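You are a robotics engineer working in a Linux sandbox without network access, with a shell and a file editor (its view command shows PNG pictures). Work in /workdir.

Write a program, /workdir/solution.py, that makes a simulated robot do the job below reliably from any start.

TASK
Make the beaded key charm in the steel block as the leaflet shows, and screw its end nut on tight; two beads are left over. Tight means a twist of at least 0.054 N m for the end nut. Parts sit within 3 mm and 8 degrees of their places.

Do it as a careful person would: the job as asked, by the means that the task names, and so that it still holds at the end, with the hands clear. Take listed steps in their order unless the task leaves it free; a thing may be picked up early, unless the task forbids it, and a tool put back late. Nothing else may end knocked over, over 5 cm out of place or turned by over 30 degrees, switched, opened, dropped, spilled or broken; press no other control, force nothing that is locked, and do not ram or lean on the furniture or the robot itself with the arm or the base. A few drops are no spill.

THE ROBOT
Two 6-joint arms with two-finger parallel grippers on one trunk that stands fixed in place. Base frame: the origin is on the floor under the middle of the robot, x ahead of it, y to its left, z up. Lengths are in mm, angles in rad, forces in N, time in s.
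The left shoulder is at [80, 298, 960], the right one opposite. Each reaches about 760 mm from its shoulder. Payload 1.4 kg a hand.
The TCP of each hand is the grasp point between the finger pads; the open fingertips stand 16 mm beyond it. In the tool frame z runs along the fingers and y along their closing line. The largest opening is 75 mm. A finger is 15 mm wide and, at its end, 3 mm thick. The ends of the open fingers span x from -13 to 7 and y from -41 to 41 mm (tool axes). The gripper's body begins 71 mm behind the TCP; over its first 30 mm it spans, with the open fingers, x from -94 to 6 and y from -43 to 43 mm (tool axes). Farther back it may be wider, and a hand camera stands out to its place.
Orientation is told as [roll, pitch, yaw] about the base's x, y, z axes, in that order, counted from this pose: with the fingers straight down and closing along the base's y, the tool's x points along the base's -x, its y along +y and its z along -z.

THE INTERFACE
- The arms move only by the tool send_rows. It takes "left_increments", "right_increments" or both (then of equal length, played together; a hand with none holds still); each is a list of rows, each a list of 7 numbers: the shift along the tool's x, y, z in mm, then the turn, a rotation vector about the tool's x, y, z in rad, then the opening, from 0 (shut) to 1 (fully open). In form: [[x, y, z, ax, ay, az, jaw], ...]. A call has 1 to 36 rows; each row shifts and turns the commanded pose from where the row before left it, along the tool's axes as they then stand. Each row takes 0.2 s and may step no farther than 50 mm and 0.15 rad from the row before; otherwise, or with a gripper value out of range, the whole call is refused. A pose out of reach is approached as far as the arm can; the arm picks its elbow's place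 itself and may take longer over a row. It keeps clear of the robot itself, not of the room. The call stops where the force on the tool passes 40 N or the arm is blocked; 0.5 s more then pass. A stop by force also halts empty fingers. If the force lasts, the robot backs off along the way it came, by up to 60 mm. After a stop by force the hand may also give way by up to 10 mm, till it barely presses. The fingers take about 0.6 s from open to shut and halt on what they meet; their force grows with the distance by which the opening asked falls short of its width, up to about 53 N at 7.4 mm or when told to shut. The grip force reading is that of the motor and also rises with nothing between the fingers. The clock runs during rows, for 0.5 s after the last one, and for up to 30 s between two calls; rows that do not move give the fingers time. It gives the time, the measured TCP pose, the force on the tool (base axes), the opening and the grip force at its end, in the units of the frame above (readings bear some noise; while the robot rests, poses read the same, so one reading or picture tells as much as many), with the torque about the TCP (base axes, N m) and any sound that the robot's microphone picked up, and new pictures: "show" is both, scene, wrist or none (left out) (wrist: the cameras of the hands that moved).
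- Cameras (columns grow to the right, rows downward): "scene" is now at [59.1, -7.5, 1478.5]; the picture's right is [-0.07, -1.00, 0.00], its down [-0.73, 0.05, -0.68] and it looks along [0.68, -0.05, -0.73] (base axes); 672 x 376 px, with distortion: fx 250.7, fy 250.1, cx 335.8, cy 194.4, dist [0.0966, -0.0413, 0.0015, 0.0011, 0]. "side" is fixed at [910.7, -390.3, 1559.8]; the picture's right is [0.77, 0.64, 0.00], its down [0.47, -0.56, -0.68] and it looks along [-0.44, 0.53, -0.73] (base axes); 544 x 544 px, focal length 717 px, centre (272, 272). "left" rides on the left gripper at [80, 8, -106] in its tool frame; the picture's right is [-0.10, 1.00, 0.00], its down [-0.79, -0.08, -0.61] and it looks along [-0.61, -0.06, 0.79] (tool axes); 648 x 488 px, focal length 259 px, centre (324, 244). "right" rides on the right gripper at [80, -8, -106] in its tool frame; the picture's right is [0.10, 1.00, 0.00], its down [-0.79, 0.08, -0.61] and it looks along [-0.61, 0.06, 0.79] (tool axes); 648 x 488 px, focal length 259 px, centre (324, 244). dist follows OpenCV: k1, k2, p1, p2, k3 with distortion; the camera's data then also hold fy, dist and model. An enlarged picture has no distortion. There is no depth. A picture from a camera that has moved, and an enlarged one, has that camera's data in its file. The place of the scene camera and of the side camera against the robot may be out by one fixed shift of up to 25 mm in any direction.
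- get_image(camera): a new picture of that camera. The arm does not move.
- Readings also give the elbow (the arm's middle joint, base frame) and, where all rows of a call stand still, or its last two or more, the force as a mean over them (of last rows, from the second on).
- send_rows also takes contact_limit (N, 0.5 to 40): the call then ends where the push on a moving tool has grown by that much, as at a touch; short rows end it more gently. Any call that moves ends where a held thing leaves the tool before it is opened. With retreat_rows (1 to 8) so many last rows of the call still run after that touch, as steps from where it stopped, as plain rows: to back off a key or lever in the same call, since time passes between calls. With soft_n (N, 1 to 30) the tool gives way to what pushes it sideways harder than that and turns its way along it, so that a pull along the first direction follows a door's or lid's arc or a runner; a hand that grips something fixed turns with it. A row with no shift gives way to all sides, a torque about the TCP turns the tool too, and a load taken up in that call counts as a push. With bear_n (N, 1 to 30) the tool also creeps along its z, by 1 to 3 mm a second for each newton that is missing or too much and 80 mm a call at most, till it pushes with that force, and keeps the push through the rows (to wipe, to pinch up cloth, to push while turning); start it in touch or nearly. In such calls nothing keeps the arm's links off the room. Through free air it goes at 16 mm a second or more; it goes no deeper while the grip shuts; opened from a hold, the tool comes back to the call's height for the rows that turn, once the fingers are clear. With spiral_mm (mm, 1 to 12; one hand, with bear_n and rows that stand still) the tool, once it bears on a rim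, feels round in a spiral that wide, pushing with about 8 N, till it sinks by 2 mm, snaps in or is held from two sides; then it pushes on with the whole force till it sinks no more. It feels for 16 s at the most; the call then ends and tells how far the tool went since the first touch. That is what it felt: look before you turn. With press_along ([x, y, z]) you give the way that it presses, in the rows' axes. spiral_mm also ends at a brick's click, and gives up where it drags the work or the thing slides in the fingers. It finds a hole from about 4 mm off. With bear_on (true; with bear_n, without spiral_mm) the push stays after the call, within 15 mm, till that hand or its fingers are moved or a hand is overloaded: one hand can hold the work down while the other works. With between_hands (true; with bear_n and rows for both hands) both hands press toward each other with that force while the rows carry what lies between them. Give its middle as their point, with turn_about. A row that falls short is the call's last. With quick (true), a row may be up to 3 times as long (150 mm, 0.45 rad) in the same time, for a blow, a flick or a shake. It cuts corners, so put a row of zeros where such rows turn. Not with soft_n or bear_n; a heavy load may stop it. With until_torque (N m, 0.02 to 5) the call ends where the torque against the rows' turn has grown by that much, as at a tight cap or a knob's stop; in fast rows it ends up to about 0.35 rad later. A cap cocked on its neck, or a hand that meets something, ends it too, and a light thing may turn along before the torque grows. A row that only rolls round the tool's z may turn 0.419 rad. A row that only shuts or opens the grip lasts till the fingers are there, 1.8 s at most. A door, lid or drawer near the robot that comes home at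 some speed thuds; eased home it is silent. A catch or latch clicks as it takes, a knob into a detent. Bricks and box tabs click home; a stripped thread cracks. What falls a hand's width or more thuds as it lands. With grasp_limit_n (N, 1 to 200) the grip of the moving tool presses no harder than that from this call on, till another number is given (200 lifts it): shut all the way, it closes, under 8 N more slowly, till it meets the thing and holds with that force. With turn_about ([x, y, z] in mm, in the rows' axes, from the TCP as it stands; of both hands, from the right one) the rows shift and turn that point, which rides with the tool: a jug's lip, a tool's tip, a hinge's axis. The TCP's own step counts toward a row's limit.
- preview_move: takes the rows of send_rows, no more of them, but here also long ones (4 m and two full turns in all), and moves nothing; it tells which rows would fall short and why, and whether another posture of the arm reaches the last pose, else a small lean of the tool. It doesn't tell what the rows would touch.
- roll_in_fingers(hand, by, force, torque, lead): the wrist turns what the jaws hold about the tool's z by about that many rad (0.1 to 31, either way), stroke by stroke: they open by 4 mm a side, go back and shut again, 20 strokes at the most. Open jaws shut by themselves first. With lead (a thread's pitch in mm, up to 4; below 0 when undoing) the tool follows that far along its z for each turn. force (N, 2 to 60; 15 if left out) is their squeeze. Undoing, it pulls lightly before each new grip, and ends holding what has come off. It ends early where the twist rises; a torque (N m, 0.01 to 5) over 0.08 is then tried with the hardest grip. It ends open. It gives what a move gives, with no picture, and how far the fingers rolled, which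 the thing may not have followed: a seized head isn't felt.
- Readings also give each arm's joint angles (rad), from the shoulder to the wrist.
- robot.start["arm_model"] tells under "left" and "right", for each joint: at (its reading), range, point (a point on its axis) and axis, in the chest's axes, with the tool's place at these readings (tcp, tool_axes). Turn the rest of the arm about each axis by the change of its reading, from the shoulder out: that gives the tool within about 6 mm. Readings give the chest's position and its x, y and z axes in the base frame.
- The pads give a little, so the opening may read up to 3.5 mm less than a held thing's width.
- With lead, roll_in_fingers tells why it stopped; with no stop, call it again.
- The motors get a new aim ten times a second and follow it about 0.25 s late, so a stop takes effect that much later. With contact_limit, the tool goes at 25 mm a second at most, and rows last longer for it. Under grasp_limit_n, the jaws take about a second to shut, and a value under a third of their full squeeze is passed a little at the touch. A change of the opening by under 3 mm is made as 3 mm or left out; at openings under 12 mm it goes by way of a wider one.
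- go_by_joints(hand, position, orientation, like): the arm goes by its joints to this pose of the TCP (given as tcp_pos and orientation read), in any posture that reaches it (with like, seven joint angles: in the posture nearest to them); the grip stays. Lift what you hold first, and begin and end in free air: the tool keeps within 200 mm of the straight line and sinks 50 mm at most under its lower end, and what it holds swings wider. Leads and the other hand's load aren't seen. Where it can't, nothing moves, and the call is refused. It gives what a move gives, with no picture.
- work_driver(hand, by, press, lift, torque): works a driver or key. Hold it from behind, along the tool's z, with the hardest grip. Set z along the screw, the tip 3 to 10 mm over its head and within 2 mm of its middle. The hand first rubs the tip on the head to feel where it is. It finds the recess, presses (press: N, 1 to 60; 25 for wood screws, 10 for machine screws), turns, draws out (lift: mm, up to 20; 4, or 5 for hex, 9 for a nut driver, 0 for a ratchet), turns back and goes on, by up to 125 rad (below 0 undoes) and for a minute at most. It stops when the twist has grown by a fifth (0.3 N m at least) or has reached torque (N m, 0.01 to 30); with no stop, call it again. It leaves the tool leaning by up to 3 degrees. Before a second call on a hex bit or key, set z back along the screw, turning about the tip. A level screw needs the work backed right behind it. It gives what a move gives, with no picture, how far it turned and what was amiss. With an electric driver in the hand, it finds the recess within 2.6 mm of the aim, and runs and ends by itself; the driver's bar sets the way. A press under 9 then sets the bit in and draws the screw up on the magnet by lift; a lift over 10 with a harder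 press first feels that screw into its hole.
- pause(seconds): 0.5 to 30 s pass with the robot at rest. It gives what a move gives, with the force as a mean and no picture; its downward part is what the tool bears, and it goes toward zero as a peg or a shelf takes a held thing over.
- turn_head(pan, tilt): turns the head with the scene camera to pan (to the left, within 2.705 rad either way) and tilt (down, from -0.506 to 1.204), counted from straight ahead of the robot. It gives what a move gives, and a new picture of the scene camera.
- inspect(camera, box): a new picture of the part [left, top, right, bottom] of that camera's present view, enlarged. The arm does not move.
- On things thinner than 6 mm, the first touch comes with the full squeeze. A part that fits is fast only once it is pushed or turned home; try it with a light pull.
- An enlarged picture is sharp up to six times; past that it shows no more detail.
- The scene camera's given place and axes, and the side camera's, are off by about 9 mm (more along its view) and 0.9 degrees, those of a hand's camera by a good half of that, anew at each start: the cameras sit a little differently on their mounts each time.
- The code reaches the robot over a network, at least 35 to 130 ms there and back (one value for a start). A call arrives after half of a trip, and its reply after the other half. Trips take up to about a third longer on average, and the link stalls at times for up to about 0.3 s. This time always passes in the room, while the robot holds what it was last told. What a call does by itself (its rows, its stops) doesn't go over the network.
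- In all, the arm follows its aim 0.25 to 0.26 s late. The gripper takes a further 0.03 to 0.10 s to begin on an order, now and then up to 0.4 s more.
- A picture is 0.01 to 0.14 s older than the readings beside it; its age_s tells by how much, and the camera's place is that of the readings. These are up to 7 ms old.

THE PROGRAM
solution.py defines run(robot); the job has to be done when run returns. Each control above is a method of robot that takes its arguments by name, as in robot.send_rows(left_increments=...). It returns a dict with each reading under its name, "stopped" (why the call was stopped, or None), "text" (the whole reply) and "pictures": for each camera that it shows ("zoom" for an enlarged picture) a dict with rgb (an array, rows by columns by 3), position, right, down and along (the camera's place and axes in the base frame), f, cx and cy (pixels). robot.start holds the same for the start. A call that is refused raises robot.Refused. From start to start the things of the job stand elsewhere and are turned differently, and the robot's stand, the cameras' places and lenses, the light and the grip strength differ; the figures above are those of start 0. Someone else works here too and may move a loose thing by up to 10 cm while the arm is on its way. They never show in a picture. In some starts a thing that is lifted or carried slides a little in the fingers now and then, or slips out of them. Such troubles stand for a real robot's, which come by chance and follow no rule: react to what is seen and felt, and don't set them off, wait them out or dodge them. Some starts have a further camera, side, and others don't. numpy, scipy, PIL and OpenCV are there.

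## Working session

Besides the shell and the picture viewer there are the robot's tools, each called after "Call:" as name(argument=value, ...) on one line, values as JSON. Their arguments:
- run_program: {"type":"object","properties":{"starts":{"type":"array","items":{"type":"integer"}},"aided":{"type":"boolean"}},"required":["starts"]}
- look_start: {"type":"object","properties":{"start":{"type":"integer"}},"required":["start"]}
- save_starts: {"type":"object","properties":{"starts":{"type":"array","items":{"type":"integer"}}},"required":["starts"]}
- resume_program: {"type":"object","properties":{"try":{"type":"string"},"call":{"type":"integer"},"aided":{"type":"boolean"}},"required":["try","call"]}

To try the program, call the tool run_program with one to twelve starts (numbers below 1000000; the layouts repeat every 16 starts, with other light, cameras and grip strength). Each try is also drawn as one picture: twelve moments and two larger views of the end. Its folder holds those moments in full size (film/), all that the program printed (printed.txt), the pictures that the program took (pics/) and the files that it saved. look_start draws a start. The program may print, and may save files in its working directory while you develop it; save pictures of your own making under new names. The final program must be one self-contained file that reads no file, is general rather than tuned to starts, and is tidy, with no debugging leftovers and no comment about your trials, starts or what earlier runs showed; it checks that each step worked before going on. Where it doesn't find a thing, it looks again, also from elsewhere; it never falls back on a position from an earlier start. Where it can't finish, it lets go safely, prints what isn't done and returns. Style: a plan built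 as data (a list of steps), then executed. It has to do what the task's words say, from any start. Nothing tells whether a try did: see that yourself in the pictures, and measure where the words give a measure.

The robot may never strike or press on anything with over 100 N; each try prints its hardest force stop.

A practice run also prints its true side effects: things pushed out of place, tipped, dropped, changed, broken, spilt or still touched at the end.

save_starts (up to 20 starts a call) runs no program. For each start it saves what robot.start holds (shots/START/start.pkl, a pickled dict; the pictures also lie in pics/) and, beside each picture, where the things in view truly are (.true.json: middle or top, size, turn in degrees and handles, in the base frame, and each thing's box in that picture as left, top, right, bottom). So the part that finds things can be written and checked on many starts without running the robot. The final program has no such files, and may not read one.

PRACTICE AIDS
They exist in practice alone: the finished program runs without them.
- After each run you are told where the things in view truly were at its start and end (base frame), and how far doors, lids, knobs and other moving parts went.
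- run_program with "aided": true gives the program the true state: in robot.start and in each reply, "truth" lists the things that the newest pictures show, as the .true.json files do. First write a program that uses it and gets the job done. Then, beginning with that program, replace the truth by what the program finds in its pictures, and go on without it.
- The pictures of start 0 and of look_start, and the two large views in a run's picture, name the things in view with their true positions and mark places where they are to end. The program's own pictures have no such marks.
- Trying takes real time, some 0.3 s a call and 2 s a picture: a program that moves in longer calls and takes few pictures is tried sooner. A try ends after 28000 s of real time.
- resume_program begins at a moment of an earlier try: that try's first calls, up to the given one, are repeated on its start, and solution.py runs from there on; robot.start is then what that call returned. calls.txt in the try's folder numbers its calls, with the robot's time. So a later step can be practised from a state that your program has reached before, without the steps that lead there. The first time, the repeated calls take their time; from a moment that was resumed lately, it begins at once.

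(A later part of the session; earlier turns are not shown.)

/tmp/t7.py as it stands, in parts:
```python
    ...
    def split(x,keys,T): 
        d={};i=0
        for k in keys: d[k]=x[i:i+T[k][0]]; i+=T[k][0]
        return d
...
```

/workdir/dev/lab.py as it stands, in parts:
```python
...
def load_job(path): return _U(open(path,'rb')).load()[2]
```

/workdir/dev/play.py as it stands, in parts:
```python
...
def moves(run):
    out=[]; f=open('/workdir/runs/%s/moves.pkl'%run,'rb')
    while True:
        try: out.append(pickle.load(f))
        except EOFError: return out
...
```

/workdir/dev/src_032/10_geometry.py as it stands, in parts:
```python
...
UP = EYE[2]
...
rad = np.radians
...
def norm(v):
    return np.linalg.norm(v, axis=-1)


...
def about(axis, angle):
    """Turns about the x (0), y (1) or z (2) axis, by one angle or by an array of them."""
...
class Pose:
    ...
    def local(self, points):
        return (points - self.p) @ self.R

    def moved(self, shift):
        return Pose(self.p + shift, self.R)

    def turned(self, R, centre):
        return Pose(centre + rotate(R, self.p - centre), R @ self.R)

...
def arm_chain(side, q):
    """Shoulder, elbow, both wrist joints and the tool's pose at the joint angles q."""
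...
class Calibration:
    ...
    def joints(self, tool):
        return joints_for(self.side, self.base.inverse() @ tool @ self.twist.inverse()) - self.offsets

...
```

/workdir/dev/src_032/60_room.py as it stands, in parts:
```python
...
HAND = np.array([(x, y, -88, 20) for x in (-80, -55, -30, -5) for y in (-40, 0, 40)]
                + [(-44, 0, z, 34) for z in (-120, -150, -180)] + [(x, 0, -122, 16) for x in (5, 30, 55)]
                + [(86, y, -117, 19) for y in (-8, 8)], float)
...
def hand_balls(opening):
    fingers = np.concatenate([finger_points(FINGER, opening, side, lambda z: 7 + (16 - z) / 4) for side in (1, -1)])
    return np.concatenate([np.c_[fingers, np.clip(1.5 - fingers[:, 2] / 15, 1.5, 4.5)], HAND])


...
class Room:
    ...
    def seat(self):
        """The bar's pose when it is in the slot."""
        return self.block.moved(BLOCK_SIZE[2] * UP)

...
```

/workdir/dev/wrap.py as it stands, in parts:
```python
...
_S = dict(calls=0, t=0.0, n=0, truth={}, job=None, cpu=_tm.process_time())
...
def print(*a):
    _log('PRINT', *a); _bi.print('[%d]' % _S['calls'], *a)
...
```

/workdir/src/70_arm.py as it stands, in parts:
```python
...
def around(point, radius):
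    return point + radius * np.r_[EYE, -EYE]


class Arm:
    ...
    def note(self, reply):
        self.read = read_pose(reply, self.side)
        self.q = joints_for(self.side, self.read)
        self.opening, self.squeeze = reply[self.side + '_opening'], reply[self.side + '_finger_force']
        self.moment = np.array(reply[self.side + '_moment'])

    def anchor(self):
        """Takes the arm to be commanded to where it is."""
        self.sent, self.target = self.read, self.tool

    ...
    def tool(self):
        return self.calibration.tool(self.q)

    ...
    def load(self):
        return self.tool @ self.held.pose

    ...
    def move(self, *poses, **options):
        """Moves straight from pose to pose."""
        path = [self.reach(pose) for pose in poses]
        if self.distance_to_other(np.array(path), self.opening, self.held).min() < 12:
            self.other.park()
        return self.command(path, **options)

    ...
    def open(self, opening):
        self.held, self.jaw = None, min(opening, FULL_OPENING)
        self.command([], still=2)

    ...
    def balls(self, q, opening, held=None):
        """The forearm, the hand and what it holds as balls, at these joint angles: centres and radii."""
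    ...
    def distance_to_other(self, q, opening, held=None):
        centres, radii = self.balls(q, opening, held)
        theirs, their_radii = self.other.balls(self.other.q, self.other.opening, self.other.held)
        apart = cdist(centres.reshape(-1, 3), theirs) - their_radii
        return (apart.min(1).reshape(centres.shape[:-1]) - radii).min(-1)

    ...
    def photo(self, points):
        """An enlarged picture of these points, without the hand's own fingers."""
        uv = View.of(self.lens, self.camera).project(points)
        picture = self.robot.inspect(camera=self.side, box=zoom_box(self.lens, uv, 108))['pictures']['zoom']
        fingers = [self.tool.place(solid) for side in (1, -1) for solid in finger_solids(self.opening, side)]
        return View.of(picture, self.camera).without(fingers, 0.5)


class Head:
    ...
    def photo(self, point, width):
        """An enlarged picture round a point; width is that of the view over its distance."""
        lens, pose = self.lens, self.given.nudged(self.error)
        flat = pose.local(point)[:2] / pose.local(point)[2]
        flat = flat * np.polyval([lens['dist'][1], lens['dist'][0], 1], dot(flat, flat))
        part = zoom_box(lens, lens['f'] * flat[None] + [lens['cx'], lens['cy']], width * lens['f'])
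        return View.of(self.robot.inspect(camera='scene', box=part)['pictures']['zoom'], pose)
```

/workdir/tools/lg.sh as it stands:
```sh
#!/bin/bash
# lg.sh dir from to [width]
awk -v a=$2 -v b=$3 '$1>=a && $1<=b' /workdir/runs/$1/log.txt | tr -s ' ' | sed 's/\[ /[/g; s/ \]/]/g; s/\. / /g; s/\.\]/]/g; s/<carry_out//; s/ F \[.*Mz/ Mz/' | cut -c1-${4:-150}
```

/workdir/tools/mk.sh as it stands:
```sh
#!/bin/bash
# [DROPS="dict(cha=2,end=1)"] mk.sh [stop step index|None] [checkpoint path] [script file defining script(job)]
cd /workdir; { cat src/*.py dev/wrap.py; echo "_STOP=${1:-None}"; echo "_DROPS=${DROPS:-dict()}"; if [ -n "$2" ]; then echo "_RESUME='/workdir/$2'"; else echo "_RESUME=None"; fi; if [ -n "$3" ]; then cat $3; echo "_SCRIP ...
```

```bash
cd /workdir; tools/lg.sh 033_start92 528 600 190 | grep -v -E "colour|CHECKPOINT"
```

```text
 528 776 r creep<pick_up 1 at [568.8 -185.8 761.7] yl -48 45 lag [0.6 0.9 0.8] [-0.1 -0.1 0.3] o 29.0 0 Mz -0.02
 529 777 r creep<pick_up 1 at [570.2 -184.4 760.6] yl -48 45 lag [-0.7 -0.5 -1.2] [-0 0.2 -0.2] o 29.0 0 Mz -0.02
 530 778 r creep<pick_up 1 at [569.7 -183.6 757.6] yl -48 45 lag [-0.2 -1.3 -0.3] [-0 0.1 -0] o 29.0 0 Mz 0.07
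 531 780 r close<pick_up<take 0 at [570.3 -184.9 757.6] yl -48 45 lag [-0.8 -0 -0.2] [-0.1 0.1 0.1] o 15.1 13 Mz -0.01
 532 781 r pick_up<take 2 at [569 -184.5 802.7] yl -48 45 lag [0.4 -0.5 0.9] [0 -0.3 0.1] o 15.1 12 Mz -0.03
 533 786 r travel<bring<insert 20 at [507.4 67.8 916.5] yl 62 45 lag [0.1 -0.8 0.5] [-0.1 0 0.3] o 14.6 10 Mz -0.03
 534 790 l travel<bring<insert 17 at [504.7 162.5 951.8] yl -90 53 lag [-0.9 -0.8 -0.2] [0 0.3 0.1] o 31.0 0 Mz 0.06
 536 790 obs find_held q [61 40] shift [-0.2 -0.2 1.6] [2.3 -2.1 0.9] z [0.5 -3.1 100]
 536 790 obs find_target q [61] shift [-0.4 1.8 0.7] z [0.9 1.9 100]
 536 790 obs find_target q [60] shift [0.7 3.9 -0.3] z [1.7 1.4 100]
 536 790 heights [880.8 880.7]
 536 790 hold [2 0.1 12.6] [-70.6 0.2 -70.8] target [0.7 3.9 112.8] load [-0.3 -2.2 25.5] yaw 19.7 apart 135
 537 792 r settle<line_up 1 at [507 70.7 905.6] yl 62 43 lag [0.9 0.3 2.2] [0.2 -0.3 -0.1] o 14.6 10 Mz 0.05
 538 792 r settle<line_up 1 at [508.9 68.8 905.8] yl 62 43 lag [-1.1 2.2 1.9] [0.2 -0.3 0.1] o 14.6 10 Mz -0.06
 539 793 r settle<line_up 1 at [507.3 70.8 906.3] yl 62 43 lag [0.6 0.2 1.4] [0.1 -0.3 -0.1] o 14.6 9 Mz 0.02
 541 793 obs find_held q [62 38] shift [-0.6 -1 0.3] [1.9 -1.3 0.2] z [1.6 1 100]
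 541 793 obs find_target q [64] shift [-1.2 -2.4 0.8] z [1.2 2.3 100]
 541 793 obs find_target q [60] shift [0 -1.1 -0.6] z [1.8 1.9 100]
 541 793 heights [880.6 880.5]
 541 793 hold [2 0.1 12.6] [-70.5 0 -70.9] target [0.7 4 112.5] load [-0.6 0.3 15.2] yaw 19.8 apart 135
 542 795 r creep<push_nut 1 at [507.6 71.2 906.5] yl 62 43 lag [0.2 -0.3 -1.2] [0.1 -0 0.1] o 14.6 9 Mz -0.02
 543 796 r creep<push_nut 1 at [506.1 71.8 903.3] yl 62 43 lag [1.7 -1 -0.5] [-0.1 -0.1 -0.2] o 14.6 10 Mz 0.11
 544 796 r creep<push_nut 1 at [507.7 70.3 899.7] yl 62 43 lag [0.1 0.5 0.6] [0 0 0.1] o 14.6 10 Mz 0.00
 545 797 r creep<push_nut 1 at [507 71.4 897.7] yl 62 43 lag [0.8 -0.7 0.1] [0 -0.1 -0.1] o 14.6 9 Mz 0.02
 546 798 r creep<push_nut 1 at [507.5 70.5 896.2] yl 62 43 lag [0.3 0.1 -1] [0.1 -0.2 -0.1] o 14.6 9 Mz 0.02
 547 799 r creep<push_nut 1 at [507.5 70.5 896.2] yl 62 43 lag [0.2 0 -3.5] [0.1 -0.2 -0.1] o 14.6 9 Mz 0.04
 548 800 r creep<push_nut 1 at [509.1 71.8 896] yl 62 43 lag [-1.4 -1.4 -5.8] [-0.3 0.3 0.1] o 14.6 10 Mz -0.05
 550 800 obs find_held q [44 23] shift [0.5 1.4 -0.3] [0 1.3 0.2] z [-6.9 -24.1 96.8]
 550 800 obs find_target q [64] shift [-2 -3.2 0.7] z [1.2 2.6 100]
 550 800 obs find_target q [67] shift [1.4 -0.2 -0.1] z [1.3 2.8 100]
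 550 800 heights [879.1 881.5]
 550 800 hold [1.4 0.2 13.4] [-56.2 -4.4 -82.6] target [3.4 8.7 112.3] load [-0.9 -2.3 5] yaw 20.1 apart 138
 550 800 on_rod False
 551 802 r insert<start_nut 1 at [507.2 71.2 906.5] yl 62 42 lag [0.7 -0.2 1.1] [0.3 -0.5 -0] o 14.6 9 Mz 0.00
 553 802 obs find_held q [44 26] shift [-0.4 -0.4 0.1] [-0.6 0.7 -0.2] z [-3.5 -17.7 98.4]
 553 802 obs find_target q [31] shift [-1.3 -0.6 8.2] z [-0 -0.5 100]
 553 802 obs find_target q [33] shift [1 -2.1 6.1] z [-0.2 0.5 100]
 553 802 heights [887.1 888.4]
 553 802 hold [1.6 0.2 13.2] [-56 -4.5 -82.7] target [1.7 8 119.8] load [-1.4 -2.7 7.9] yaw 20.1 apart 138
 553 802 PRINT start the end nut: the right arm cannot reach there
 554 803 r shift<back_off 1 at [505.4 69.4 924.5] yl 62 41 lag [2.5 1.6 8] [0.9 -1.3 -0] o 14.6 10 Mz 0.00
 555 808 l park<park<survey 17 at [235.6 440.3 1000] yl 0 -0 lag [-0.6 -0.3 -0] [-0.2 -0.1 -0] o 31.0 0 Mz 0.00
 556 812 r park<park<survey 16 at [403 -400.4 875.6] yl 0 0 lag [-2.6 -1.9 4.4] [-0.2 0.2 0] o 14.6 10 Mz 0.00
 563 812 survey [('blue ', 527, 201, 754, 0), ('yello', 460, -107, 753, 0)] strays []
 563 812 STEP start the end nut cpu 88
 564 820 r travel<put_down<take 17 at [404.7 -236.3 783.6] yl -75 30 lag [-0.9 -1 -0.6] [-0.3 0 -0.4] o 14.6 9 Mz 0.01
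 565 821 r creep<put_down 1 at [403.9 -237.2 776.4] yl -75 30 lag [-0.1 -0 -0.3] [0 0.1 0.1] o 14.6 10 Mz 0.02
 566 822 r creep<put_down 1 at [403.9 -236.9 768.3] yl -75 30 lag [-0 -0.4 0.8] [-0 -0.1 -0] o 14.6 10 Mz -0.02
 567 823 r creep<put_down 1 at [404.2 -236.5 762.5] yl -75 30 lag [-0.4 -0.7 -0.4] [-0.1 -0 0] o 14.6 9 Mz 0.03
 568 824 r creep<put_down 1 at [404.5 -237.4 761.6] yl -75 30 lag [-0.7 0.2 -1] [-0.1 -0 0] o 14.6 9 Mz 0.00
 569 825 r open<put_down<take 0 at [403.7 -237.3 761.2] yl -75 30 lag [0.1 0.1 -0.6] [-0.1 -0.1 -0.1] o 27.5 0 Mz -0.02
 570 826 r put_down<take 1 at [406.5 -236.2 811.1] yl -75 30 lag [-2.6 -1 -0] [0.1 0.5 -0] o 27.5 0 Mz 0.01
 571 830 r travel<study<pick_up 15 at [378.4 -242.9 818.5] yl 10 30 lag [-1.1 -0.9 0.2] [0.1 0.1 0.1] o 27.5 0 Mz -0.10
 572 830 obs examine q [61] shift [0.5 -8.3 2.5] z [19.8 -98 -0.5]
 572 830 part end nut [409.1 -250.5 748.4] tilt 90 TRUE [-0.1 -0.5 -0.4] tilt 93 yaw -171.0
 573 834 r travel<study<pick_up 16 at [410.2 -269.4 822.1] yl 100 23 lag [-1.5 -0.5 0.2] [-0.3 0.4 0.1] o 27.5 0 Mz -0.07
 574 834 obs examine q [59 59] shift [-2.3 -0.3 1.8] [0.2 -1 1.2] z [22 -97.5 -2.3]
 574 834 part end nut [409 -250.4 748.4] tilt 90 TRUE [-0 -0.6 -0.4] tilt 93 yaw -171.0
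 575 842 r travel<study<pick_up 33 at [413.7 -231.4 823.3] yl -90 23 lag [-1 0.1 -0.9] [0.2 0.4 0.1] o 27.5 0 Mz 0.01
 576 842 obs examine q [59 56 22] shift [-2.3 -0.3 1.8] [0.2 -1 1.1] [-3 2.9 -1] z [20.8 -97.8 -2.5]
 576 842 part end nut [406.1 -248 746.9] tilt 90 TRUE [2.9 -3 1.1] tilt 93 yaw -171.0
 576 842 obs study q [50 47 29] shift [0.3 -1.9 3.5] [3 -2.7 2.8] [0 1.8 1] z [-28.3 95.5 9.5]
 576 842 grip right end nut cost 3.3 yl 106 -23 hold [-1.1 -0 12.8] [-92.4 0 -38.3] open 29 cpu 0.1
 577 849 r travel<pick_up<take 25 at [398.2 -253 821.9] yl 60 15 lag [0 -0.4 0.6] [0 -0.1 -0.2] o 27.5 0 Mz -0.03
 578 849 obs examine q [41] shift [3.2 -2.3 1] z [-23.7 97.1 -3.9]
 578 849 part end nut [409.2 -249.6 748] tilt 90 TRUE [-0.2 -1.4 -0] tilt 93 yaw -171.0
 578 849 grip right end nut cost 3.4 yl 104 -23 hold [-1.1 -0 12.8] [-92.4 0 -38.3] open 29 cpu 0.1
 579 852 r travel<pick_up<take 10 at [408.3 -246.6 824.5] yl 104 -22 lag [-0.1 0.7 0.8] [-0.1 -0 -0] o 27.5 0 Mz -0.05
 580 852 obs examine q [41 24] shift [-0 -0.1 0.2] [-2.1 0.5 0.2] z [-23.6 97.2 -1.2]
 580 852 part end nut [407.1 -249.2 748.4] tilt 90 TRUE [1.9 -1.8 -0.4] tilt 93 yaw -171.0
 580 852 grip right end nut cost 3.0 yl 104 -22 hold [-0.6 -0 11.4] [-92.4 0 -38.3] open 29 cpu 0.1
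 581 854 r travel<pick_up<take 2 at [404.4 -246.5 785.4] yl 105 -23 lag [1.8 1.1 -0.2] [0.1 -0.3 -0] o 27.5 0 Mz 0.02
 582 854 r settle<pick_up 1 at [406.6 -246.2 775.1] yl 104 -23 lag [-0.4 0.8 0] [0.1 -0.2 0.1] o 27.5 0 Mz 0.01
 583 855 r creep<pick_up 1 at [406.7 -245.1 769.5] yl 103 -22 lag [-0.5 -0.4 -0.3] [-0.1 0.1 0.1] o 27.5 0 Mz 0.03
 584 856 r creep<pick_up 1 at [406.5 -246 762.8] yl 103 -22 lag [-0.3 0.6 0.4] [-0 0 0.1] o 27.5 0 Mz 0.00
 585 857 r creep<pick_up 1 at [406 -245.4 760.6] yl 104 -23 lag [0.2 -0 -1] [0.1 -0 0.1] o 27.5 1 Mz 0.02
 586 858 r creep<pick_up 1 at [406.1 -245.2 760.4] yl 104 -23 lag [0.1 -0.2 -2.2] [0.2 -0.1 0.1] o 27.5 1 Mz 0.02
 587 859 r creep<pick_up 1 at [406.1 -246.7 760.4] yl 104 -23 lag [0.1 1.2 -3.4] [0.3 -0.3 0.1] o 27.5 0 Mz -0.07
 588 860 r creep<pick_up 1 at [406.2 -245 760.5] yl 104 -23 lag [-0 -0.4 -4.7] [0.3 0.1 -0.1] o 27.5 0 Mz 0.00
 589 860 r creep<pick_up 1 at [406.5 -245.6 760.5] yl 104 -23 lag [-0.3 0.2 -6] [0.3 -0 -0] o 27.5 1 Mz -0.01
 590 861 r creep<pick_up 1 at [406.4 -245.1 760.2] yl 104 -23 lag [-0.2 -0.3 -7] [0.4 0 -0] o 27.5 0 Mz -0.01
 591 862 r ease<pick_up 1 at [406.6 -246.7 760.8] yl 104 -23 lag [-0.4 1.3 -0.5] [0.4 0.1 0] o 27.5 0 Mz -0.06
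 592 864 r close<pick_up<take 0 at [406.1 -246.2 760.7] yl 104 -23 lag [0.1 0.8 -0.4] [0.3 0 -0] o 14.9 11 Mz 0.00
 593 865 r pick_up<take 2 at [406.8 -246.1 802.5] yl 102 -23 lag [-0.7 0.6 1.7] [0.1 0.5 -0.1] o 14.8 10 Mz 0.01
 594 870 r travel<bring<insert 18 at [498.1 58.7 900.2] yl 52 66 lag [4.8 4.3 8.3] [0.8 -1.4 0.1] o 14.8 10 Mz -0.01
 595 874 l travel<bring<insert 16 at [496 127.6 932.4] yl -80 60 lag [-2.1 1 0.7] [-0.2 0.2 0.1] o 31.0 0 Mz -0.02
 597 874 obs find_held q [45 21] shift [-2 -2.5 2.9] [0.3 0.5 13.3] z [-28 -41.2 86.7]
 597 874 obs find_target q [19] shift [9.3 -4.5 7] z [0.7 -0.3 100]
 597 874 PRINT start the end nut: the rod is not made out from both hands
 598 876 r shift<back_off 1 at [499.8 60.6 928.1] yl 53 66 lag [3.2 2.4 5.4] [0.6 -0.8 -0.1] o 14.8 10 Mz 0.00
 599 880 l park<park<survey 16 at [233.5 438.6 1000] yl 0 -0 lag [1.5 1.4 -0] [-0.1 -0 -0] o 31.0 0 Mz 0.00
 600 884 r park<park<survey 16 at [400.2 -401.8 877] yl 1 0 lag [0.2 -0.5 3] [-0.6 0 -0.1] o 14.8 10 Mz -0.01
```

```bash
cd /workdir; tools/lg.sh 033_start52 78 98 250 | grep -v -E "colour|CHECKPOINT"; echo; tools/lg.sh 033_start75 483 556 250 | grep -v -E "colour|CHECKPOINT"
```

```text
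 78 158 r open<put_down<take 0 at [331.4 -169.6 758.4] yl -75 -0 lag [0.2 -0.1 1.4] [0 -0.1 0] o 15.5 0 Mz -0.02
 79 159 r put_down<take 1 at [333.1 -171.4 808.6] yl -75 -0 lag [-1.5 1.7 -0.1] [-0.3 0.5 0.1] o 15.5 0 Mz -0.01
 79 159 grip right charm bar cost 3.1 yl 105 -30 hold [40.1 -0 36.6] [-86.6 0 -50] open 17 cpu 0.3
 80 165 r travel<pick_up<take 24 at [321.4 -174.2 825.4] yl 70 15 lag [-1.6 0.4 0.7] [-0.2 0.3 -0.1] o 15.5 0 Mz -0.01
 81 165 obs examine q [35] shift [2.1 2.1 -0.5] z [-29.9 95.4 0.1]
 81 165 part charm bar [346 -215.2 747.9] tilt 90 TRUE [-2.5 -4.1 -3] tilt 93 yaw -166.0
 81 165 grip right charm bar cost 6.6 yl 107 -30 hold [40.1 -0 36.6] [-86.6 0 -50] open 17 cpu 4.0
 82 172 r travel<pick_up<take 10 at [332.1 -164.7 824.3] yl 107 -30 lag [-1.9 0.1 0.4] [-0.4 0.1 0] o 15.5 0 Mz -0.06
 83 172 obs examine q [33 35] shift [0.3 -1 -0] [-0.8 -1.3 1.2] z [-25.9 96.2 -8.7]
 83 172 part charm bar [345.3 -216.2 750.6] tilt 95 TRUE [-3.7 -3.5 -1.4] tilt 93 yaw -166.0
 83 172 grip right charm bar cost 7.2 yl 105 -35 hold [39 -0 37.7] [-86.6 0 -50] open 17 cpu 1.2
 84 176 r travel<pick_up<take 2 at [332.1 -164.4 785.9] yl 105 -35 lag [-0.8 -0.1 -0.8] [-0.2 -0 0.2] o 15.5 0 Mz -0.04
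 85 177 r settle<pick_up 1 at [330.6 -164.7 775.3] yl 106 -35 lag [0.7 0.2 -0.1] [0 -0.1 -0.1] o 15.5 0 Mz -0.02
 86 178 r creep<pick_up 1 at [330.5 -165 769.3] yl 105 -35 lag [0.8 0.5 -0.2] [-0 0 0.2] o 15.5 0 Mz -0.01
 87 178 r creep<pick_up 1 at [331.5 -163.3 763.6] yl 106 -35 lag [-0.2 -1.1 -0.5] [-0.1 -0.1 -0.1] o 15.5 0 Mz 0.03
 88 179 r creep<pick_up 1 at [331.2 -165 758] yl 106 -35 lag [0.1 0.5 0.6] [0.3 -0.1 0.2] o 15.5 0 Mz -0.06
 89 180 r close<pick_up<take 0 at [331.4 -166.4 757.9] yl 106 -35 lag [-0.1 1.9 0.7] [0.4 -0.2 0.2] o 2.8 51 Mz 0.04
 90 181 r pick_up<take 2 at [333.4 -164.2 803.4] yl 104 -35 lag [-2.1 -0.3 0.7] [-0.1 0.1 -0.1] o 2.8 51 Mz 0.03
 91 182 r shift<pick_up 1 at [334.5 -162.3 868.2] yl 105 -35 lag [-3.2 -2.2 0.9] [-0.1 0 0] o 2.8 51 Mz -0.01
 92 189 r travel<bring<insert 25 at [457.1 29.4 914] yl -32 60 lag [-0.1 1.2 2.6] [0.3 -0.2 -0.4] o 2.8 51 Mz 0.06
 93 189 obs find_slide q [55] shift [0.5 0.1 22.7] z [-2.7 1.4 100]
 93 189 slide 1.313996385109479 TRUE [-2.1 -8.1 0.7] tilt 1 yaw 74.0
 94 191 r shift<bring 1 at [459 31.3 850.1] yl -33 60 lag [-2.1 -0.6 2.7] [-0.1 0 0.3] o 2.8 51 Mz -0.02
 95 195 SHORT ['left hand out of reach, approached as far as the arm can: row 19 (row 19: the arm would meet the other arm; short by 21.0 mm and 0.087 rad)']
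 95 195 l travel<bring<insert 19 at [498.4 180.5 880.7] yl -107 43 lag [0 0 0] [0 0 0] o 75.0 0
 95 195 PRINT stand the bar in the block: the left arm did not get there: it fell short
 96 196 SHORT ['right hand out of reach, approached as far as the arm can: row 1 (row 1: the arm would meet the other arm; short by 12.0 mm and 0.0 rad)']
 96 196 r shift<back_off 1 at [458.6 31.4 850.1] yl -33 60 lag [0 0 0] [0 0 0] o 2.8 51
 96 196 PRINT stand the bar in the block: the right arm did not get there: it fell short
 97 197 SHORT ['right hand out of reach, approached as far as the arm can: row 1 (row 1: the arm would meet the other arm; short by 13.0 mm and 0.0 rad)']
 97 197 r shift<back_off 1 at [458.3 30.6 849.5] yl -33 60 lag [0 0 0] [0 0 0] o 2.8 51
 97 197 PRINT stand the bar in the block: the right arm did not get there: it fell short
 98 197 SHORT ['right hand out of reach, approached as far as the arm can: row 1 (row 1: the arm would meet the other arm; short by 12.0 mm and 0.0 rad)']
 98 197 r shift<back_off 1 at [458.2 31 849.8] yl -33 60 lag [0 0 0] [0 0 0] o 2.8 51
 98 197 PRINT stand the bar in the block: the right arm did not get there: it fell short

 483 686 SOUND heard: thud
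 485 689 l travel<bring<insert 1 at [553 114.3 917.6] yl -6 44 lag [0.2 0.3 -1.4] [-0.2 -0.2 -0] o 0.9 0
 485 689 PRINT start the end nut: the end nut has slipped from the fingers
 486 693 l park<park<survey 16 at [235.4 439.6 1005.3] yl 1 -0 lag [-0.4 0.4 -5.3] [-0.5 -0.3 -0.1] o 0.9 0 Mz 0.08
 493 693 survey [('end n', 536, 146, 749, 125), ('blue ', 564, 247, 755, 0), ('yello', 510, -69, 753, 0)] strays []
 493 693 STEP start the end nut cpu 69
 494 700 l travel<in_place 14 at [523.6 148.8 955.3] yl -50 44 lag [0.9 0.8 -1.7] [-0.3 -0.8 0.2] o 0.9 0 Mz -0.01
 495 700 obs in_place q [20] shift [-2.8 1.6 -6] z [0 0.4 100]
 496 704 l park<travel<in_place 14 at [235.7 439.1 1003.9] yl 0 0 lag [-0.7 0.9 -3.9] [-0.4 0 0.1] o 0.9 0 Mz -0.02
 497 709 r travel<in_place 19 at [525.2 83.7 948.2] yl 60 45 lag [0.7 -0.4 -1.4] [-0.1 0.1 -0.2] o 39.3 0 Mz -0.05
 498 709 obs in_place q [16] shift [0.9 -3.6 -5.8] z [0.1 -0.1 100]
 499 714 r park<travel<study 19 at [234.7 -361.3 1000.8] yl 0 -0 lag [0.3 -0.1 -0.8] [0 -0.2 -0.1] o 39.3 0 Mz -0.02
 500 718 l travel<study<pick_up 15 at [504.6 150.9 832.2] yl -20 30 lag [-1 1.4 -4] [0.1 0.3 0.1] o 0.9 0 Mz -0.04
 501 718 obs examine q [27] shift [-2.6 -1.1 -2.4] z [-28.6 -95.8 -0.3]
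 501 718 part end nut [533.4 145.4 747.1] tilt 90 TRUE [-178.4 -110.4 -0.1] tilt 90 yaw -64.0
 502 722 l travel<study<pick_up 17 at [507.5 88.7 851.1] yl 60 30 lag [-1 -1.2 -0.1] [-0.3 -0.1 -0.2] o 0.9 0 Mz -0.01
 503 722 obs examine q [19 26] shift [0.2 -0.6 -0.5] [3.2 0 2.6] z [-79.2 3.7 -61]
 503 722 PRINT start the end nut: the end nut is not where it was seen
 504 727 l park<park<survey 20 at [235.8 439.7 1002] yl 0 0 lag [-0.8 0.3 -2] [-0.4 0 0.3] o 0.9 0 Mz 0.04
 511 727 survey [('end n', 536, 81, 749, 90), ('blue ', 564, 248, 754, 0), ('yello', 510, -69, 753, 0)] strays []
 511 727 STEP start the end nut cpu 72
 512 735 l travel<in_place 14 at [524.7 149.4 953.3] yl -50 45 lag [-0.2 0.1 0.3] [0 -0.4 0.1] o 0.9 0 Mz 0.02
 513 735 obs in_place q [20] shift [-2.3 2 -6.1] z [-0.1 0.3 100]
 514 738 l park<travel<in_place 14 at [234.6 439.7 1001.3] yl 0 -0 lag [0.4 0.3 -1.3] [-0.2 -0.2 -0.1] o 0.9 0 Mz -0.06
 515 743 r travel<in_place 19 at [524.6 83.5 946.4] yl 60 45 lag [1.3 -0.2 0.4] [0.2 0 0] o 39.3 0 Mz -0.01
 516 743 obs in_place q [16] shift [0.6 -3.3 -6.1] z [-0.2 -0 100]
 517 748 r park<travel<study 19 at [234.8 -361.5 1000.4] yl 0 0 lag [0.2 0 -0.4] [-0.1 0.1 -0.2] o 39.3 0 Mz -0.01
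 518 752 l travel<study<pick_up 16 at [504.1 91.5 828.7] yl -30 30 lag [0.6 1.1 -0.8] [-0.2 0.2 0.4] o 0.9 0 Mz -0.04
 519 752 obs examine q [20] shift [-2 0.6 -1.8] z [-44.7 43.1 -78.4]
 519 752 PRINT start the end nut: the end nut is not where it was seen
 520 757 l park<park<survey 16 at [233.7 440.4 1002] yl 1 0 lag [1.3 -0.4 -2] [-0.4 0 -0.3] o 0.9 0 Mz 0.05
 527 757 survey [('blue ', 564, 248, 754, 0), ('yello', 510, -69, 753, 0)] strays []
 527 757 STEP start the end nut cpu 76
 528 764 l travel<in_place 14 at [523.6 149.6 952] yl -50 45 lag [0.9 -0.1 1.6] [-0.2 -0.3 0] o 0.9 0 Mz -0.05
 529 764 obs in_place q [15] shift [-0.5 3.7 -6] z [-0.2 -0.2 100]
 530 768 l park<travel<in_place 14 at [236.1 439.4 1000.2] yl 0 0 lag [-1.1 0.6 -0.2] [-0.3 0 -0] o 0.9 0 Mz 0.05
 531 773 r travel<in_place 19 at [525.9 84.4 949.2] yl 60 45 lag [-0 -1.1 -2.5] [-0.1 0.2 -0.2] o 39.3 0 Mz -0.16
 532 773 obs in_place q [17] shift [5.6 -5.6 -5.1] z [-0.2 0.1 100]
 533 778 r park<park<survey 19 at [234.9 -361.3 1000.1] yl 0 -0 lag [0.1 -0.1 -0.1] [0 -0.2 -0.2] o 39.3 0 Mz 0.02
 547 783 l travel<survey<new 13 at [539.7 245.3 903] yl -60 22 lag [-1.4 -0.1 -0.9] [-0.2 0.2 -0.2] o 0.9 0 Mz 0.03
 549 787 l park<survey<new 13 at [236.1 440.8 999.9] yl 0 0 lag [-1.1 -0.8 0.1] [-0.1 0.1 -0] o 0.9 0 Mz 0.00
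 550 791 r travel<survey<new 16 at [503.2 -17.9 921.9] yl 50 23 lag [-1.3 -0.7 0.1] [-0.1 0 -0] o 39.3 0 Mz -0.07
 552 795 r park<survey<new 16 at [234.4 -361.7 1000.7] yl 0 -0 lag [0.6 0.3 -0.7] [0 -0.3 -0.1] o 39.3 0 Mz 0.02
 552 795 survey [('end n', 554, 737, 749, 128), ('blue ', 565, 246, 754, 0), ('yello', 510, -69, 753, 0)] strays []
 552 795 PRINT start the end nut: the left hand finds no free view
```

```bash
cd /workdir; ls runs/033_start92/cp_5*; cat > dev/s_unscrew.py <<'E'
def script(job):
    R = _S['robot']; job.robot = R
    for a in job.arms: a.robot = R; a.note(R.start); a.anchor()
    arm = job.holder
    def bar():
        arm.other.photo(around(job.room.seat.p + 80 * UP, 50)); return [(t['name'][:5], t['centre']) for t in _S['truth'] if t['name'] in ('charm bar', 'end nut', 'walnut barrel bead')]
    print('start', bar())
    base = arm.tool; nut = arm.load.p
    for ang in (0, 10, 20, 40, 70):
        arm.move(base.turned(about(2, rad(ang / 2)), nut), base.turned(about(2, rad(ang)), nut))
        arm.move(base.turned(about(2, rad(ang)), nut).moved(11 * UP))
        print(ang, 'up', arm.tool.p - base.p, bar())
        arm.move(base.turned(about(2, rad(ang)), nut).moved(2 * UP))
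E
tools/mk.sh None runs/033_start92/cp_532.pkl dev/s_unscrew.py; grep -h -B4 -A1 "on_rod" runs/03[23]_*/log.txt | grep -A4 -E "^$" | head -0; for r in runs/032_* runs/033_*; do grep -E "push_nut|on_rod|hold .*target" $r/log.txt | awk '/hold/{h=$0} /push_nut/{if(!p){pre=h}; p=1; last=$0} /on_rod/{if(p){print substr(pre,index(pre,"load"),25), "|", substr(h,index(h,"load"),25), "|", substr(last,index(last,"lag"),22), $NF}; p=0}'; done
```

```text
runs/033_start92/cp_509.pkl
runs/033_start92/cp_532.pkl
runs/033_start92/cp_56.pkl
runs/033_start92/cp_563.pkl
runs/033_start92/cp_593.pkl
load [-0.9 -0.1 14.6] yaw | load [ 0.2 -0.6  5.3] yaw | lag [-1.  -1.1 -5.1] [ True
load [-1.3  1.3 15.1] yaw | load [-0.   0.7  5.4] yaw | lag [-1.3 -0.7 -5.2] [ True
load [-0.3  1.  14.1] yaw | load [ 0.5 -0.2  5.4] yaw | lag [-0.3 -0.3 -4.9] [ True
load [-0.4  1.1 15.7] yaw | load [-0.3  0.2  5.4] yaw | lag [-1.8 -0.1 -5.6] [ True
load [ 0.7 -1.5 16.1] yaw | load [-0.2  2.7  7. ] yaw | lag [-1.9 -1.2 -5.7] [ False
load [-0.3 -0.7  5.3] yaw | load [-0.3  1.5  7.3] yaw | lag [1.  2.8 3.2] [ 0. True
load [ 0.1 -0.2 15.2] yaw | load [ 0.3 -0.2  5.4] yaw | lag [-2.6  0.8 -5.6] [ True
load [-2.6  1.2 15.2] yaw | load [0.8 0.3 5.3] yaw -1 | lag [-0.6 -0.7 -7. ] [ True
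load [-0.6  2.2 16.4] yaw | load [ 0.3 -0.5  5.4] yaw | lag [-0.7 -1.2 -5.6] [ True
load [-1.7  0.5 16.2] yaw | load [0.3 0.8 5.5] yaw -2 | lag [-1.2 -1.4 -4.2] [ True
load [ 0.2 -0.3 16.3] yaw | load [-0.4  0.4  4.5] yaw | lag [ 0.3 -1.1 -5.3] [ True
load [ 0.3  0.4 16.8] yaw | load [-0.1 -0.1  5.4] yaw | lag [-2.1 -2.2 -5.6] [ True
load [-1.2  1.  17.5] yaw | load [-0.1  0.5  5.3] yaw | lag [-2.1  1.7 -5.6] [ True
load [ 0.  -1.  17.3] yaw | load [-0.4  0.3  5.5] yaw | lag [-0.9 -1.5 -4.6] [ True
load [-0.6  0.3 15.2] yaw | load [-0.9 -2.3  5. ] yaw | lag [-1.4 -1.4 -5.8] [ False
load [ 0.3 -0.2 16.6] yaw | load [ 0.4 -0.1  5.4] yaw | lag [-2.6  1.  -4.2] [ True
load [-0.1  0.2 15.4] yaw | load [ 0.5 -0.   5.6] yaw | lag [-0.8 -0.4 -5.1] [ True
load [-1.   0.3 14.9] yaw | load [0.3 0.7 5.4] yaw -1 | lag [-2.  -1.5 -5.7] [ True
```

Call:
resume_program(try="033_start92", call=548, aided=true)

```text
start 92: the program ran to its end; ended at 811 s after 13 calls; force stops 0; side effects: charm end is still touched; picture: runs/034_start92/film.png
truly, at the start (base frame, mm): charm bar middle [527.0, -72.0, 810.0], turned -90.0 degrees; brass spacer bead middle [543.0, 230.0, 751.0], turned -128.0 degrees; round birch bead middle [469.0, 240.0, 755.0], turned -81.0 degrees; teal faceted bead middle [409.0, -96.0, 750.0], turned -84.0 degrees; white disc bead middle [487.0, 167.0, 749.0], turned -48.0 degrees; round red bead middle [585.0, 300.0, 748.0], turned 165.0 degrees; walnut barrel bead middle [487.0, 336.0, 750.0], turned 161.0 degrees; brass spacer bead middle [417.0, -173.0, 748.0], turned 93.0 degrees; end nut middle [572.0, -196.0, 747.0], turned -70.0 degrees; bead board middle [492.0, 248.0, 743.0], turned -90.0 degrees; round blue bead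 middle [528.0, 196.0, 754.0], turned -90.0 degrees; slotted steel block middle [512.0, 68.0, 754.0], turned -90.0 degrees; yellow faceted bead middle [462.0, -114.0, 753.0], turned -90.0 degrees; bar board middle [492.0, -112.0, 748.0], turned -90.0 degrees
truly, at the end (base frame, mm): charm bar middle [512.0, 70.0, 817.0], turned 92.0 degrees; brass spacer bead middle [512.0, 68.0, 776.0], turned -55.0 degrees; round birch bead middle [512.0, 68.0, 790.0], turned -148.0 degrees; teal faceted bead middle [512.0, 70.0, 807.0], turned -88.0 degrees; white disc bead middle [512.0, 70.0, 821.0], turned -16.0 degrees; round red bead middle [512.0, 71.0, 835.0], turned 96.0 degrees; walnut barrel bead middle [511.0, 71.0, 853.0], turned 6.0 degrees; brass spacer bead middle [511.0, 72.0, 868.0], turned 131.0 degrees; end nut middle [511.0, 72.0, 886.0], turned 45.0 degrees; slotted steel block middle [512.0, 68.0, 754.0], turned -90.0 degrees; round blue bead middle [528.0, 196.0, 754.0], turned -90.0 degrees; bead board middle [492.0, 248.0, 743.0], turned -90.0 degrees; bar board middle [492.0, -108.0, 748.0], turned -91.0 degrees; yellow faceted bead middle [461.0, -111.0, 753.0], turned -91.0 degrees; leaflet middle [740.0, 119.0, 873.0], turned -81.0 degrees
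[533] start [('charm', [512.0, 69.0, 817.0]), ('walnu', [513.0, 71.0, 853.0]), ('end n', [513.0, 71.0, 886.0])]
[536] 0 up [-2.4 -1.4  1.3] [('charm', [511.0, 68.0, 817.0]), ('walnu', [511.0, 69.0, 853.0]), ('end n', [511.0, 69.0, 886.0])]
[540] 10 up [-0.9 -1.1  1.8] [('charm', [511.0, 69.0, 817.0]), ('walnu', [510.0, 70.0, 853.0]), ('end n', [510.0, 70.0, 886.0])]
[544] 20 up [ 1.2 -0.5  0.6] [('charm', [511.0, 69.0, 817.0]), ('walnu', [511.0, 71.0, 853.0]), ('end n', [511.0, 71.0, 886.0])]
CRASH un
    if _SCRIPT: return globals()[_SCRIPT](job)
                       ~~~~~~~~~~~~~~~~~~^^^^^
  File "solution.py", line 2465, in script
    arm.move(base.turned(about(2, rad(ang / 2)), nut), base.turned(about(2, rad(ang)), nut))
    ~~~~~~~~^^^^^^^^^^^^^^^^^^^^^^^^^^^^^^^^^^^^^^^^^^^^^^^^^^^^^^^^^^^^^^^^^^^^^^^^^^^^^^^^
  File "solution.py", line 1264, in move
    path = [self.reach(pose) for pose in poses]
            ~~~~~~~~~~^^^^^^
  File "solution.py", line 1259, in reach
    raise Trouble(f'the {self.side} arm cannot reach there')
<run_path>.Trouble: the right arm cannot reach there
```

```bash
cd /workdir; ls runs/033_start52/cp_*; cat > dev/t52.py <<'E'
exec(open('/workdir/dev/lab.py').read())
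job=load_job('runs/033_start52/cp_91.pkl')
M=[];f=open('runs/033_start52/moves.pkl','rb')
while True:
    try:M.append(pickle.load(f))
    except EOFError:break
L,R=job.arms
for m in M:
    a=L if m[0]=='left' else R
    if m[0]=='left' and m[1][:2]==['travel','bring']:
        path=m[3]
        print(L.distance_to_other(path,75), L.distance_to_other(m[5][None],75))
        for q in [m[5],path[-1]]:
            a,ra=L.balls(q,75); b,rb=R.balls(R.q,R.opening)
            D=cdist(a,b)-ra[:,None]-rb; ij=np.unravel_index(D.argmin(),D.shape); print(D.min(), ij, len(a), len(b), L.calibration.tool(q).local(a[ij[0]]), R.tool.local(b[ij[1]]))
            print(D[-6:,-6:])
        print(arm_chain('left',m[5])[0], arm_chain('right',R.q)[0])
        break
    a.q=m[5]
E
python dev/t52.py; python - <<'E'
from PIL import Image
import glob
f=sorted(glob.glob('/workdir/runs/033_start52/film/*'));print(f)
E
```

```text
runs/033_start52/cp_0.pkl
runs/033_start52/cp_105.pkl
runs/033_start52/cp_24.pkl
runs/033_start52/cp_31.pkl
runs/033_start52/cp_43.pkl
runs/033_start52/cp_56.pkl
runs/033_start52/cp_91.pkl
[229.09 218.87 208.84 198.87 188.42 178.14 168.02 158.04 148.2  138.52 129.02 119.75 110.8  102.29  93.11  81.7   70.36  59.08  42.43] [55.97]
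55.97284376174535 (np.int64(138), np.int64(162)) 186 186 [-95.  -37.5 -56. ] [-80.  40. -88.]
[[309.35 256.13 206.86 163.92 131.14 163.73]
 [321.23 263.82 208.76 157.63 113.53 145.69]
 [342.2  282.38 223.85 167.52 115.26 144.26]
 [371.01 310.25 250.34 191.84 135.87 159.72]
 [406.28 345.64 285.8  227.23 170.83 189.22]
 [402.43 339.85 277.44 215.3  153.64 152.07]]
42.42874356284861 (np.int64(138), np.int64(162)) 186 186 [-95.  -37.5 -56. ] [-80.  40. -88.]
[[303.06 248.86 198.36 153.93 119.59 151.04]
 [314.49 256.24 200.05 147.42 101.43 132.28]
 [335.2  274.73 215.32 157.78 103.8  131.09]
 [363.9  302.73 242.28 183.03 126.02 147.73]
 [399.18 338.36 278.32 219.5  162.78 178.85]
 [396.85 334.28 271.89 209.78 148.18 143.26]]
[array([ 79.9 , 298.01, 960.  ]), array([ 286.79,  277.3 , 1122.68]), array([ 537.19,  252.23, 1105.4 ]), array([ 522.2 ,  253.73, 1032.95])] [array([  72.02, -284.02,  960.  ]), array([ 205.64, -106.4 , 1102.46]), array([ 353.48,   90.12, 1046.35]), array([357.76,  95.8 , 972.69])]
['/workdir/runs/033_start52/film/00_0s.png', '/workdir/runs/033_start52/film/01_13s.png', '/workdir/runs/033_start52/film/02_36s.png', '/workdir/runs/033_start52/film/03_53s.png', '/workdir/runs/033_start52/film/04_71s.png', '/workdir/runs/033_start52/film/05_82s.png', '/workdir/runs/033_start52/film/06_101s.png', '/workdir/runs/033_start52/film/07_117s.png', '/workdir/runs/033_start52/film/08_144s.png', '/workdir/runs/033_start52/film/09_165s.png', '/workdir/runs/033_start52/film/10_200s.png', '/workdir/runs/033_start52/film/11_212s.png']
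```

View /workdir/runs/033_start52/film.png

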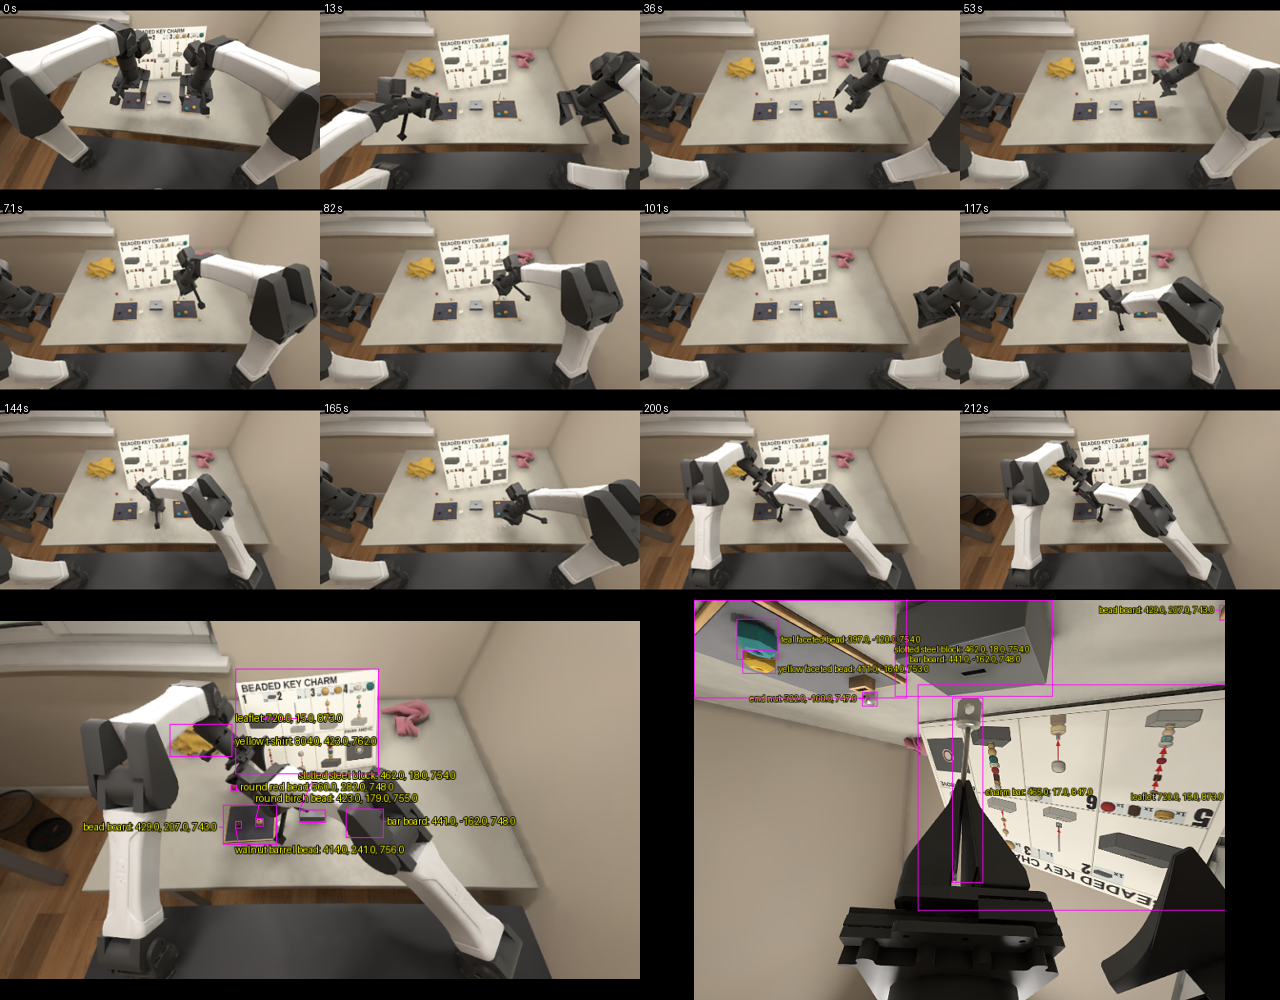

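```bash
cd /workdir; cat > dev/t_close.py <<'E'
exec(open('/workdir/dev/lab.py').read())
import collections
best=collections.defaultdict(list)
for run in sorted(glob.glob('runs/03[23]_*')):
    cp=sorted(glob.glob(run+'/cp_*.pkl'),key=lambda f:int(f.split('_')[-1][:-4]))[2]
    job=load_job(cp); L,R=job.arms
    M=[];f=open(run+'/moves.pkl','rb')
    while True:
        try:M.append(pickle.load(f))
        except EOFError:break
    L.q=L.calibration.joints(L.parking); R.q=R.calibration.joints(R.parking)
    for m in M:
        a=L if m[0]=='left' else R; a.q=m[5]
        if norm(L.tool.p-R.tool.p)>300: continue
        A,ra=L.balls(L.q,20);B,rb=R.balls(R.q,20)
        n=len(A)-6-len(HAND); g=np.array(['fin']*n+['rail']*12+['hous']*3+['cam']*5+['link']*6)
        z=hand_balls(20)[:n,2]; g[:n][z<-40]='base'
        D=cdist(A,B)-ra[:,None]-rb
        for x in set(g):
            for y in set(g):
                if x<=y: best[x,y].append((round(min(D[g==x][:,g==y].min(),D[g==y][:,g==x].min())),run[-2:],m[6]))
for k,v in sorted(best.items()):
    ok=sorted({(d,r) for d,r,o in v if o}); bad=sorted({(d,r) for d,r,o in v if not o and r in('52','82')})
    print(k,[d for d,r in ok[:8]],'bad',bad[:1],[b for b in bad if b[1]=='82'][:1], [b for b in bad if b[1]=='52'][:1])
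E
python dev/t_close.py | sed 's/np.str_//g'
```

```text
(('base'), ('base')) [11, 15, 20, 27, 28, 28, 28, 28] bad [(75, '52')] [(84, '82')] [(75, '52')]
(('base'), ('cam')) [71, 74, 88, 90, 91, 92, 94, 95] bad [(115, '52')] [(129, '82')] [(115, '52')]
(('base'), ('fin')) [9, 12, 14, 14, 14, 15, 16, 16] bad [(62, '82')] [(62, '82')] [(82, '52')]
(('base'), ('hous')) [37, 49, 57, 59, 60, 60, 61, 62] bad [(72, '82')] [(72, '82')] [(77, '52')]
(('base'), ('link')) [31, 48, 53, 56, 57, 58, 58, 59] bad [(62, '82')] [(62, '82')] [(73, '52')]
(('base'), ('rail')) [17, 19, 22, 26, 27, 28, 28, 29] bad [(55, '52')] [(59, '82')] [(55, '52')]
(('cam'), ('cam')) [119, 147, 148, 164, 164, 171, 175, 181] bad [(192, '82')] [(192, '82')] [(210, '52')]
(('cam'), ('fin')) [41, 54, 64, 68, 71, 75, 78, 79] bad [(117, '52')] [(133, '82')] [(117, '52')]
(('cam'), ('hous')) [98, 134, 134, 139, 142, 144, 147, 147] bad [(158, '82')] [(158, '82')] [(172, '52')]
(('cam'), ('link')) [111, 117, 119, 121, 123, 125, 126, 137] bad [(147, '82')] [(147, '82')] [(177, '52')]
(('cam'), ('rail')) [61, 91, 100, 102, 105, 108, 109, 110] bad [(128, '82')] [(128, '82')] [(133, '52')]
(('fin'), ('fin')) [21, 22, 22, 23, 24, 25, 26, 26] bad [(99, '82')] [(99, '82')] [(106, '52')]
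(('fin'), ('hous')) [44, 60, 61, 63, 64, 66, 66, 67] bad [(84, '82')] [(84, '82')] [(90, '52')]
(('fin'), ('link')) [41, 60, 61, 62, 63, 69, 72, 73] bad [(80, '82')] [(80, '82')] [(94, '52')]
(('fin'), ('rail')) [16, 17, 20, 21, 23, 23, 25, 25] bad [(50, '82')] [(50, '82')] [(63, '52')]
(('hous'), ('hous')) [92, 104, 109, 111, 114, 114, 117, 117] bad [(116, '82')] [(116, '82')] [(136, '52')]
(('hous'), ('link')) [87, 88, 103, 103, 107, 108, 109, 111] bad [(107, '82')] [(107, '82')] [(130, '52')]
(('hous'), ('rail')) [59, 59, 66, 68, 69, 70, 70, 71] bad [(70, '82')] [(70, '82')] [(92, '52')]
(('link'), ('link')) [96, 111, 115, 119, 121, 122, 124, 125] bad [(113, '52')] [(126, '82')] [(113, '52')]
(('link'), ('rail')) [47, 54, 54, 60, 62, 65, 66, 66] bad [(62, '82')] [(62, '82')] [(84, '52')]
(('rail'), ('rail')) [34, 43, 44, 44, 45, 46, 49, 49] bad [(75, '52')] [(82, '82')] [(75, '52')]
```

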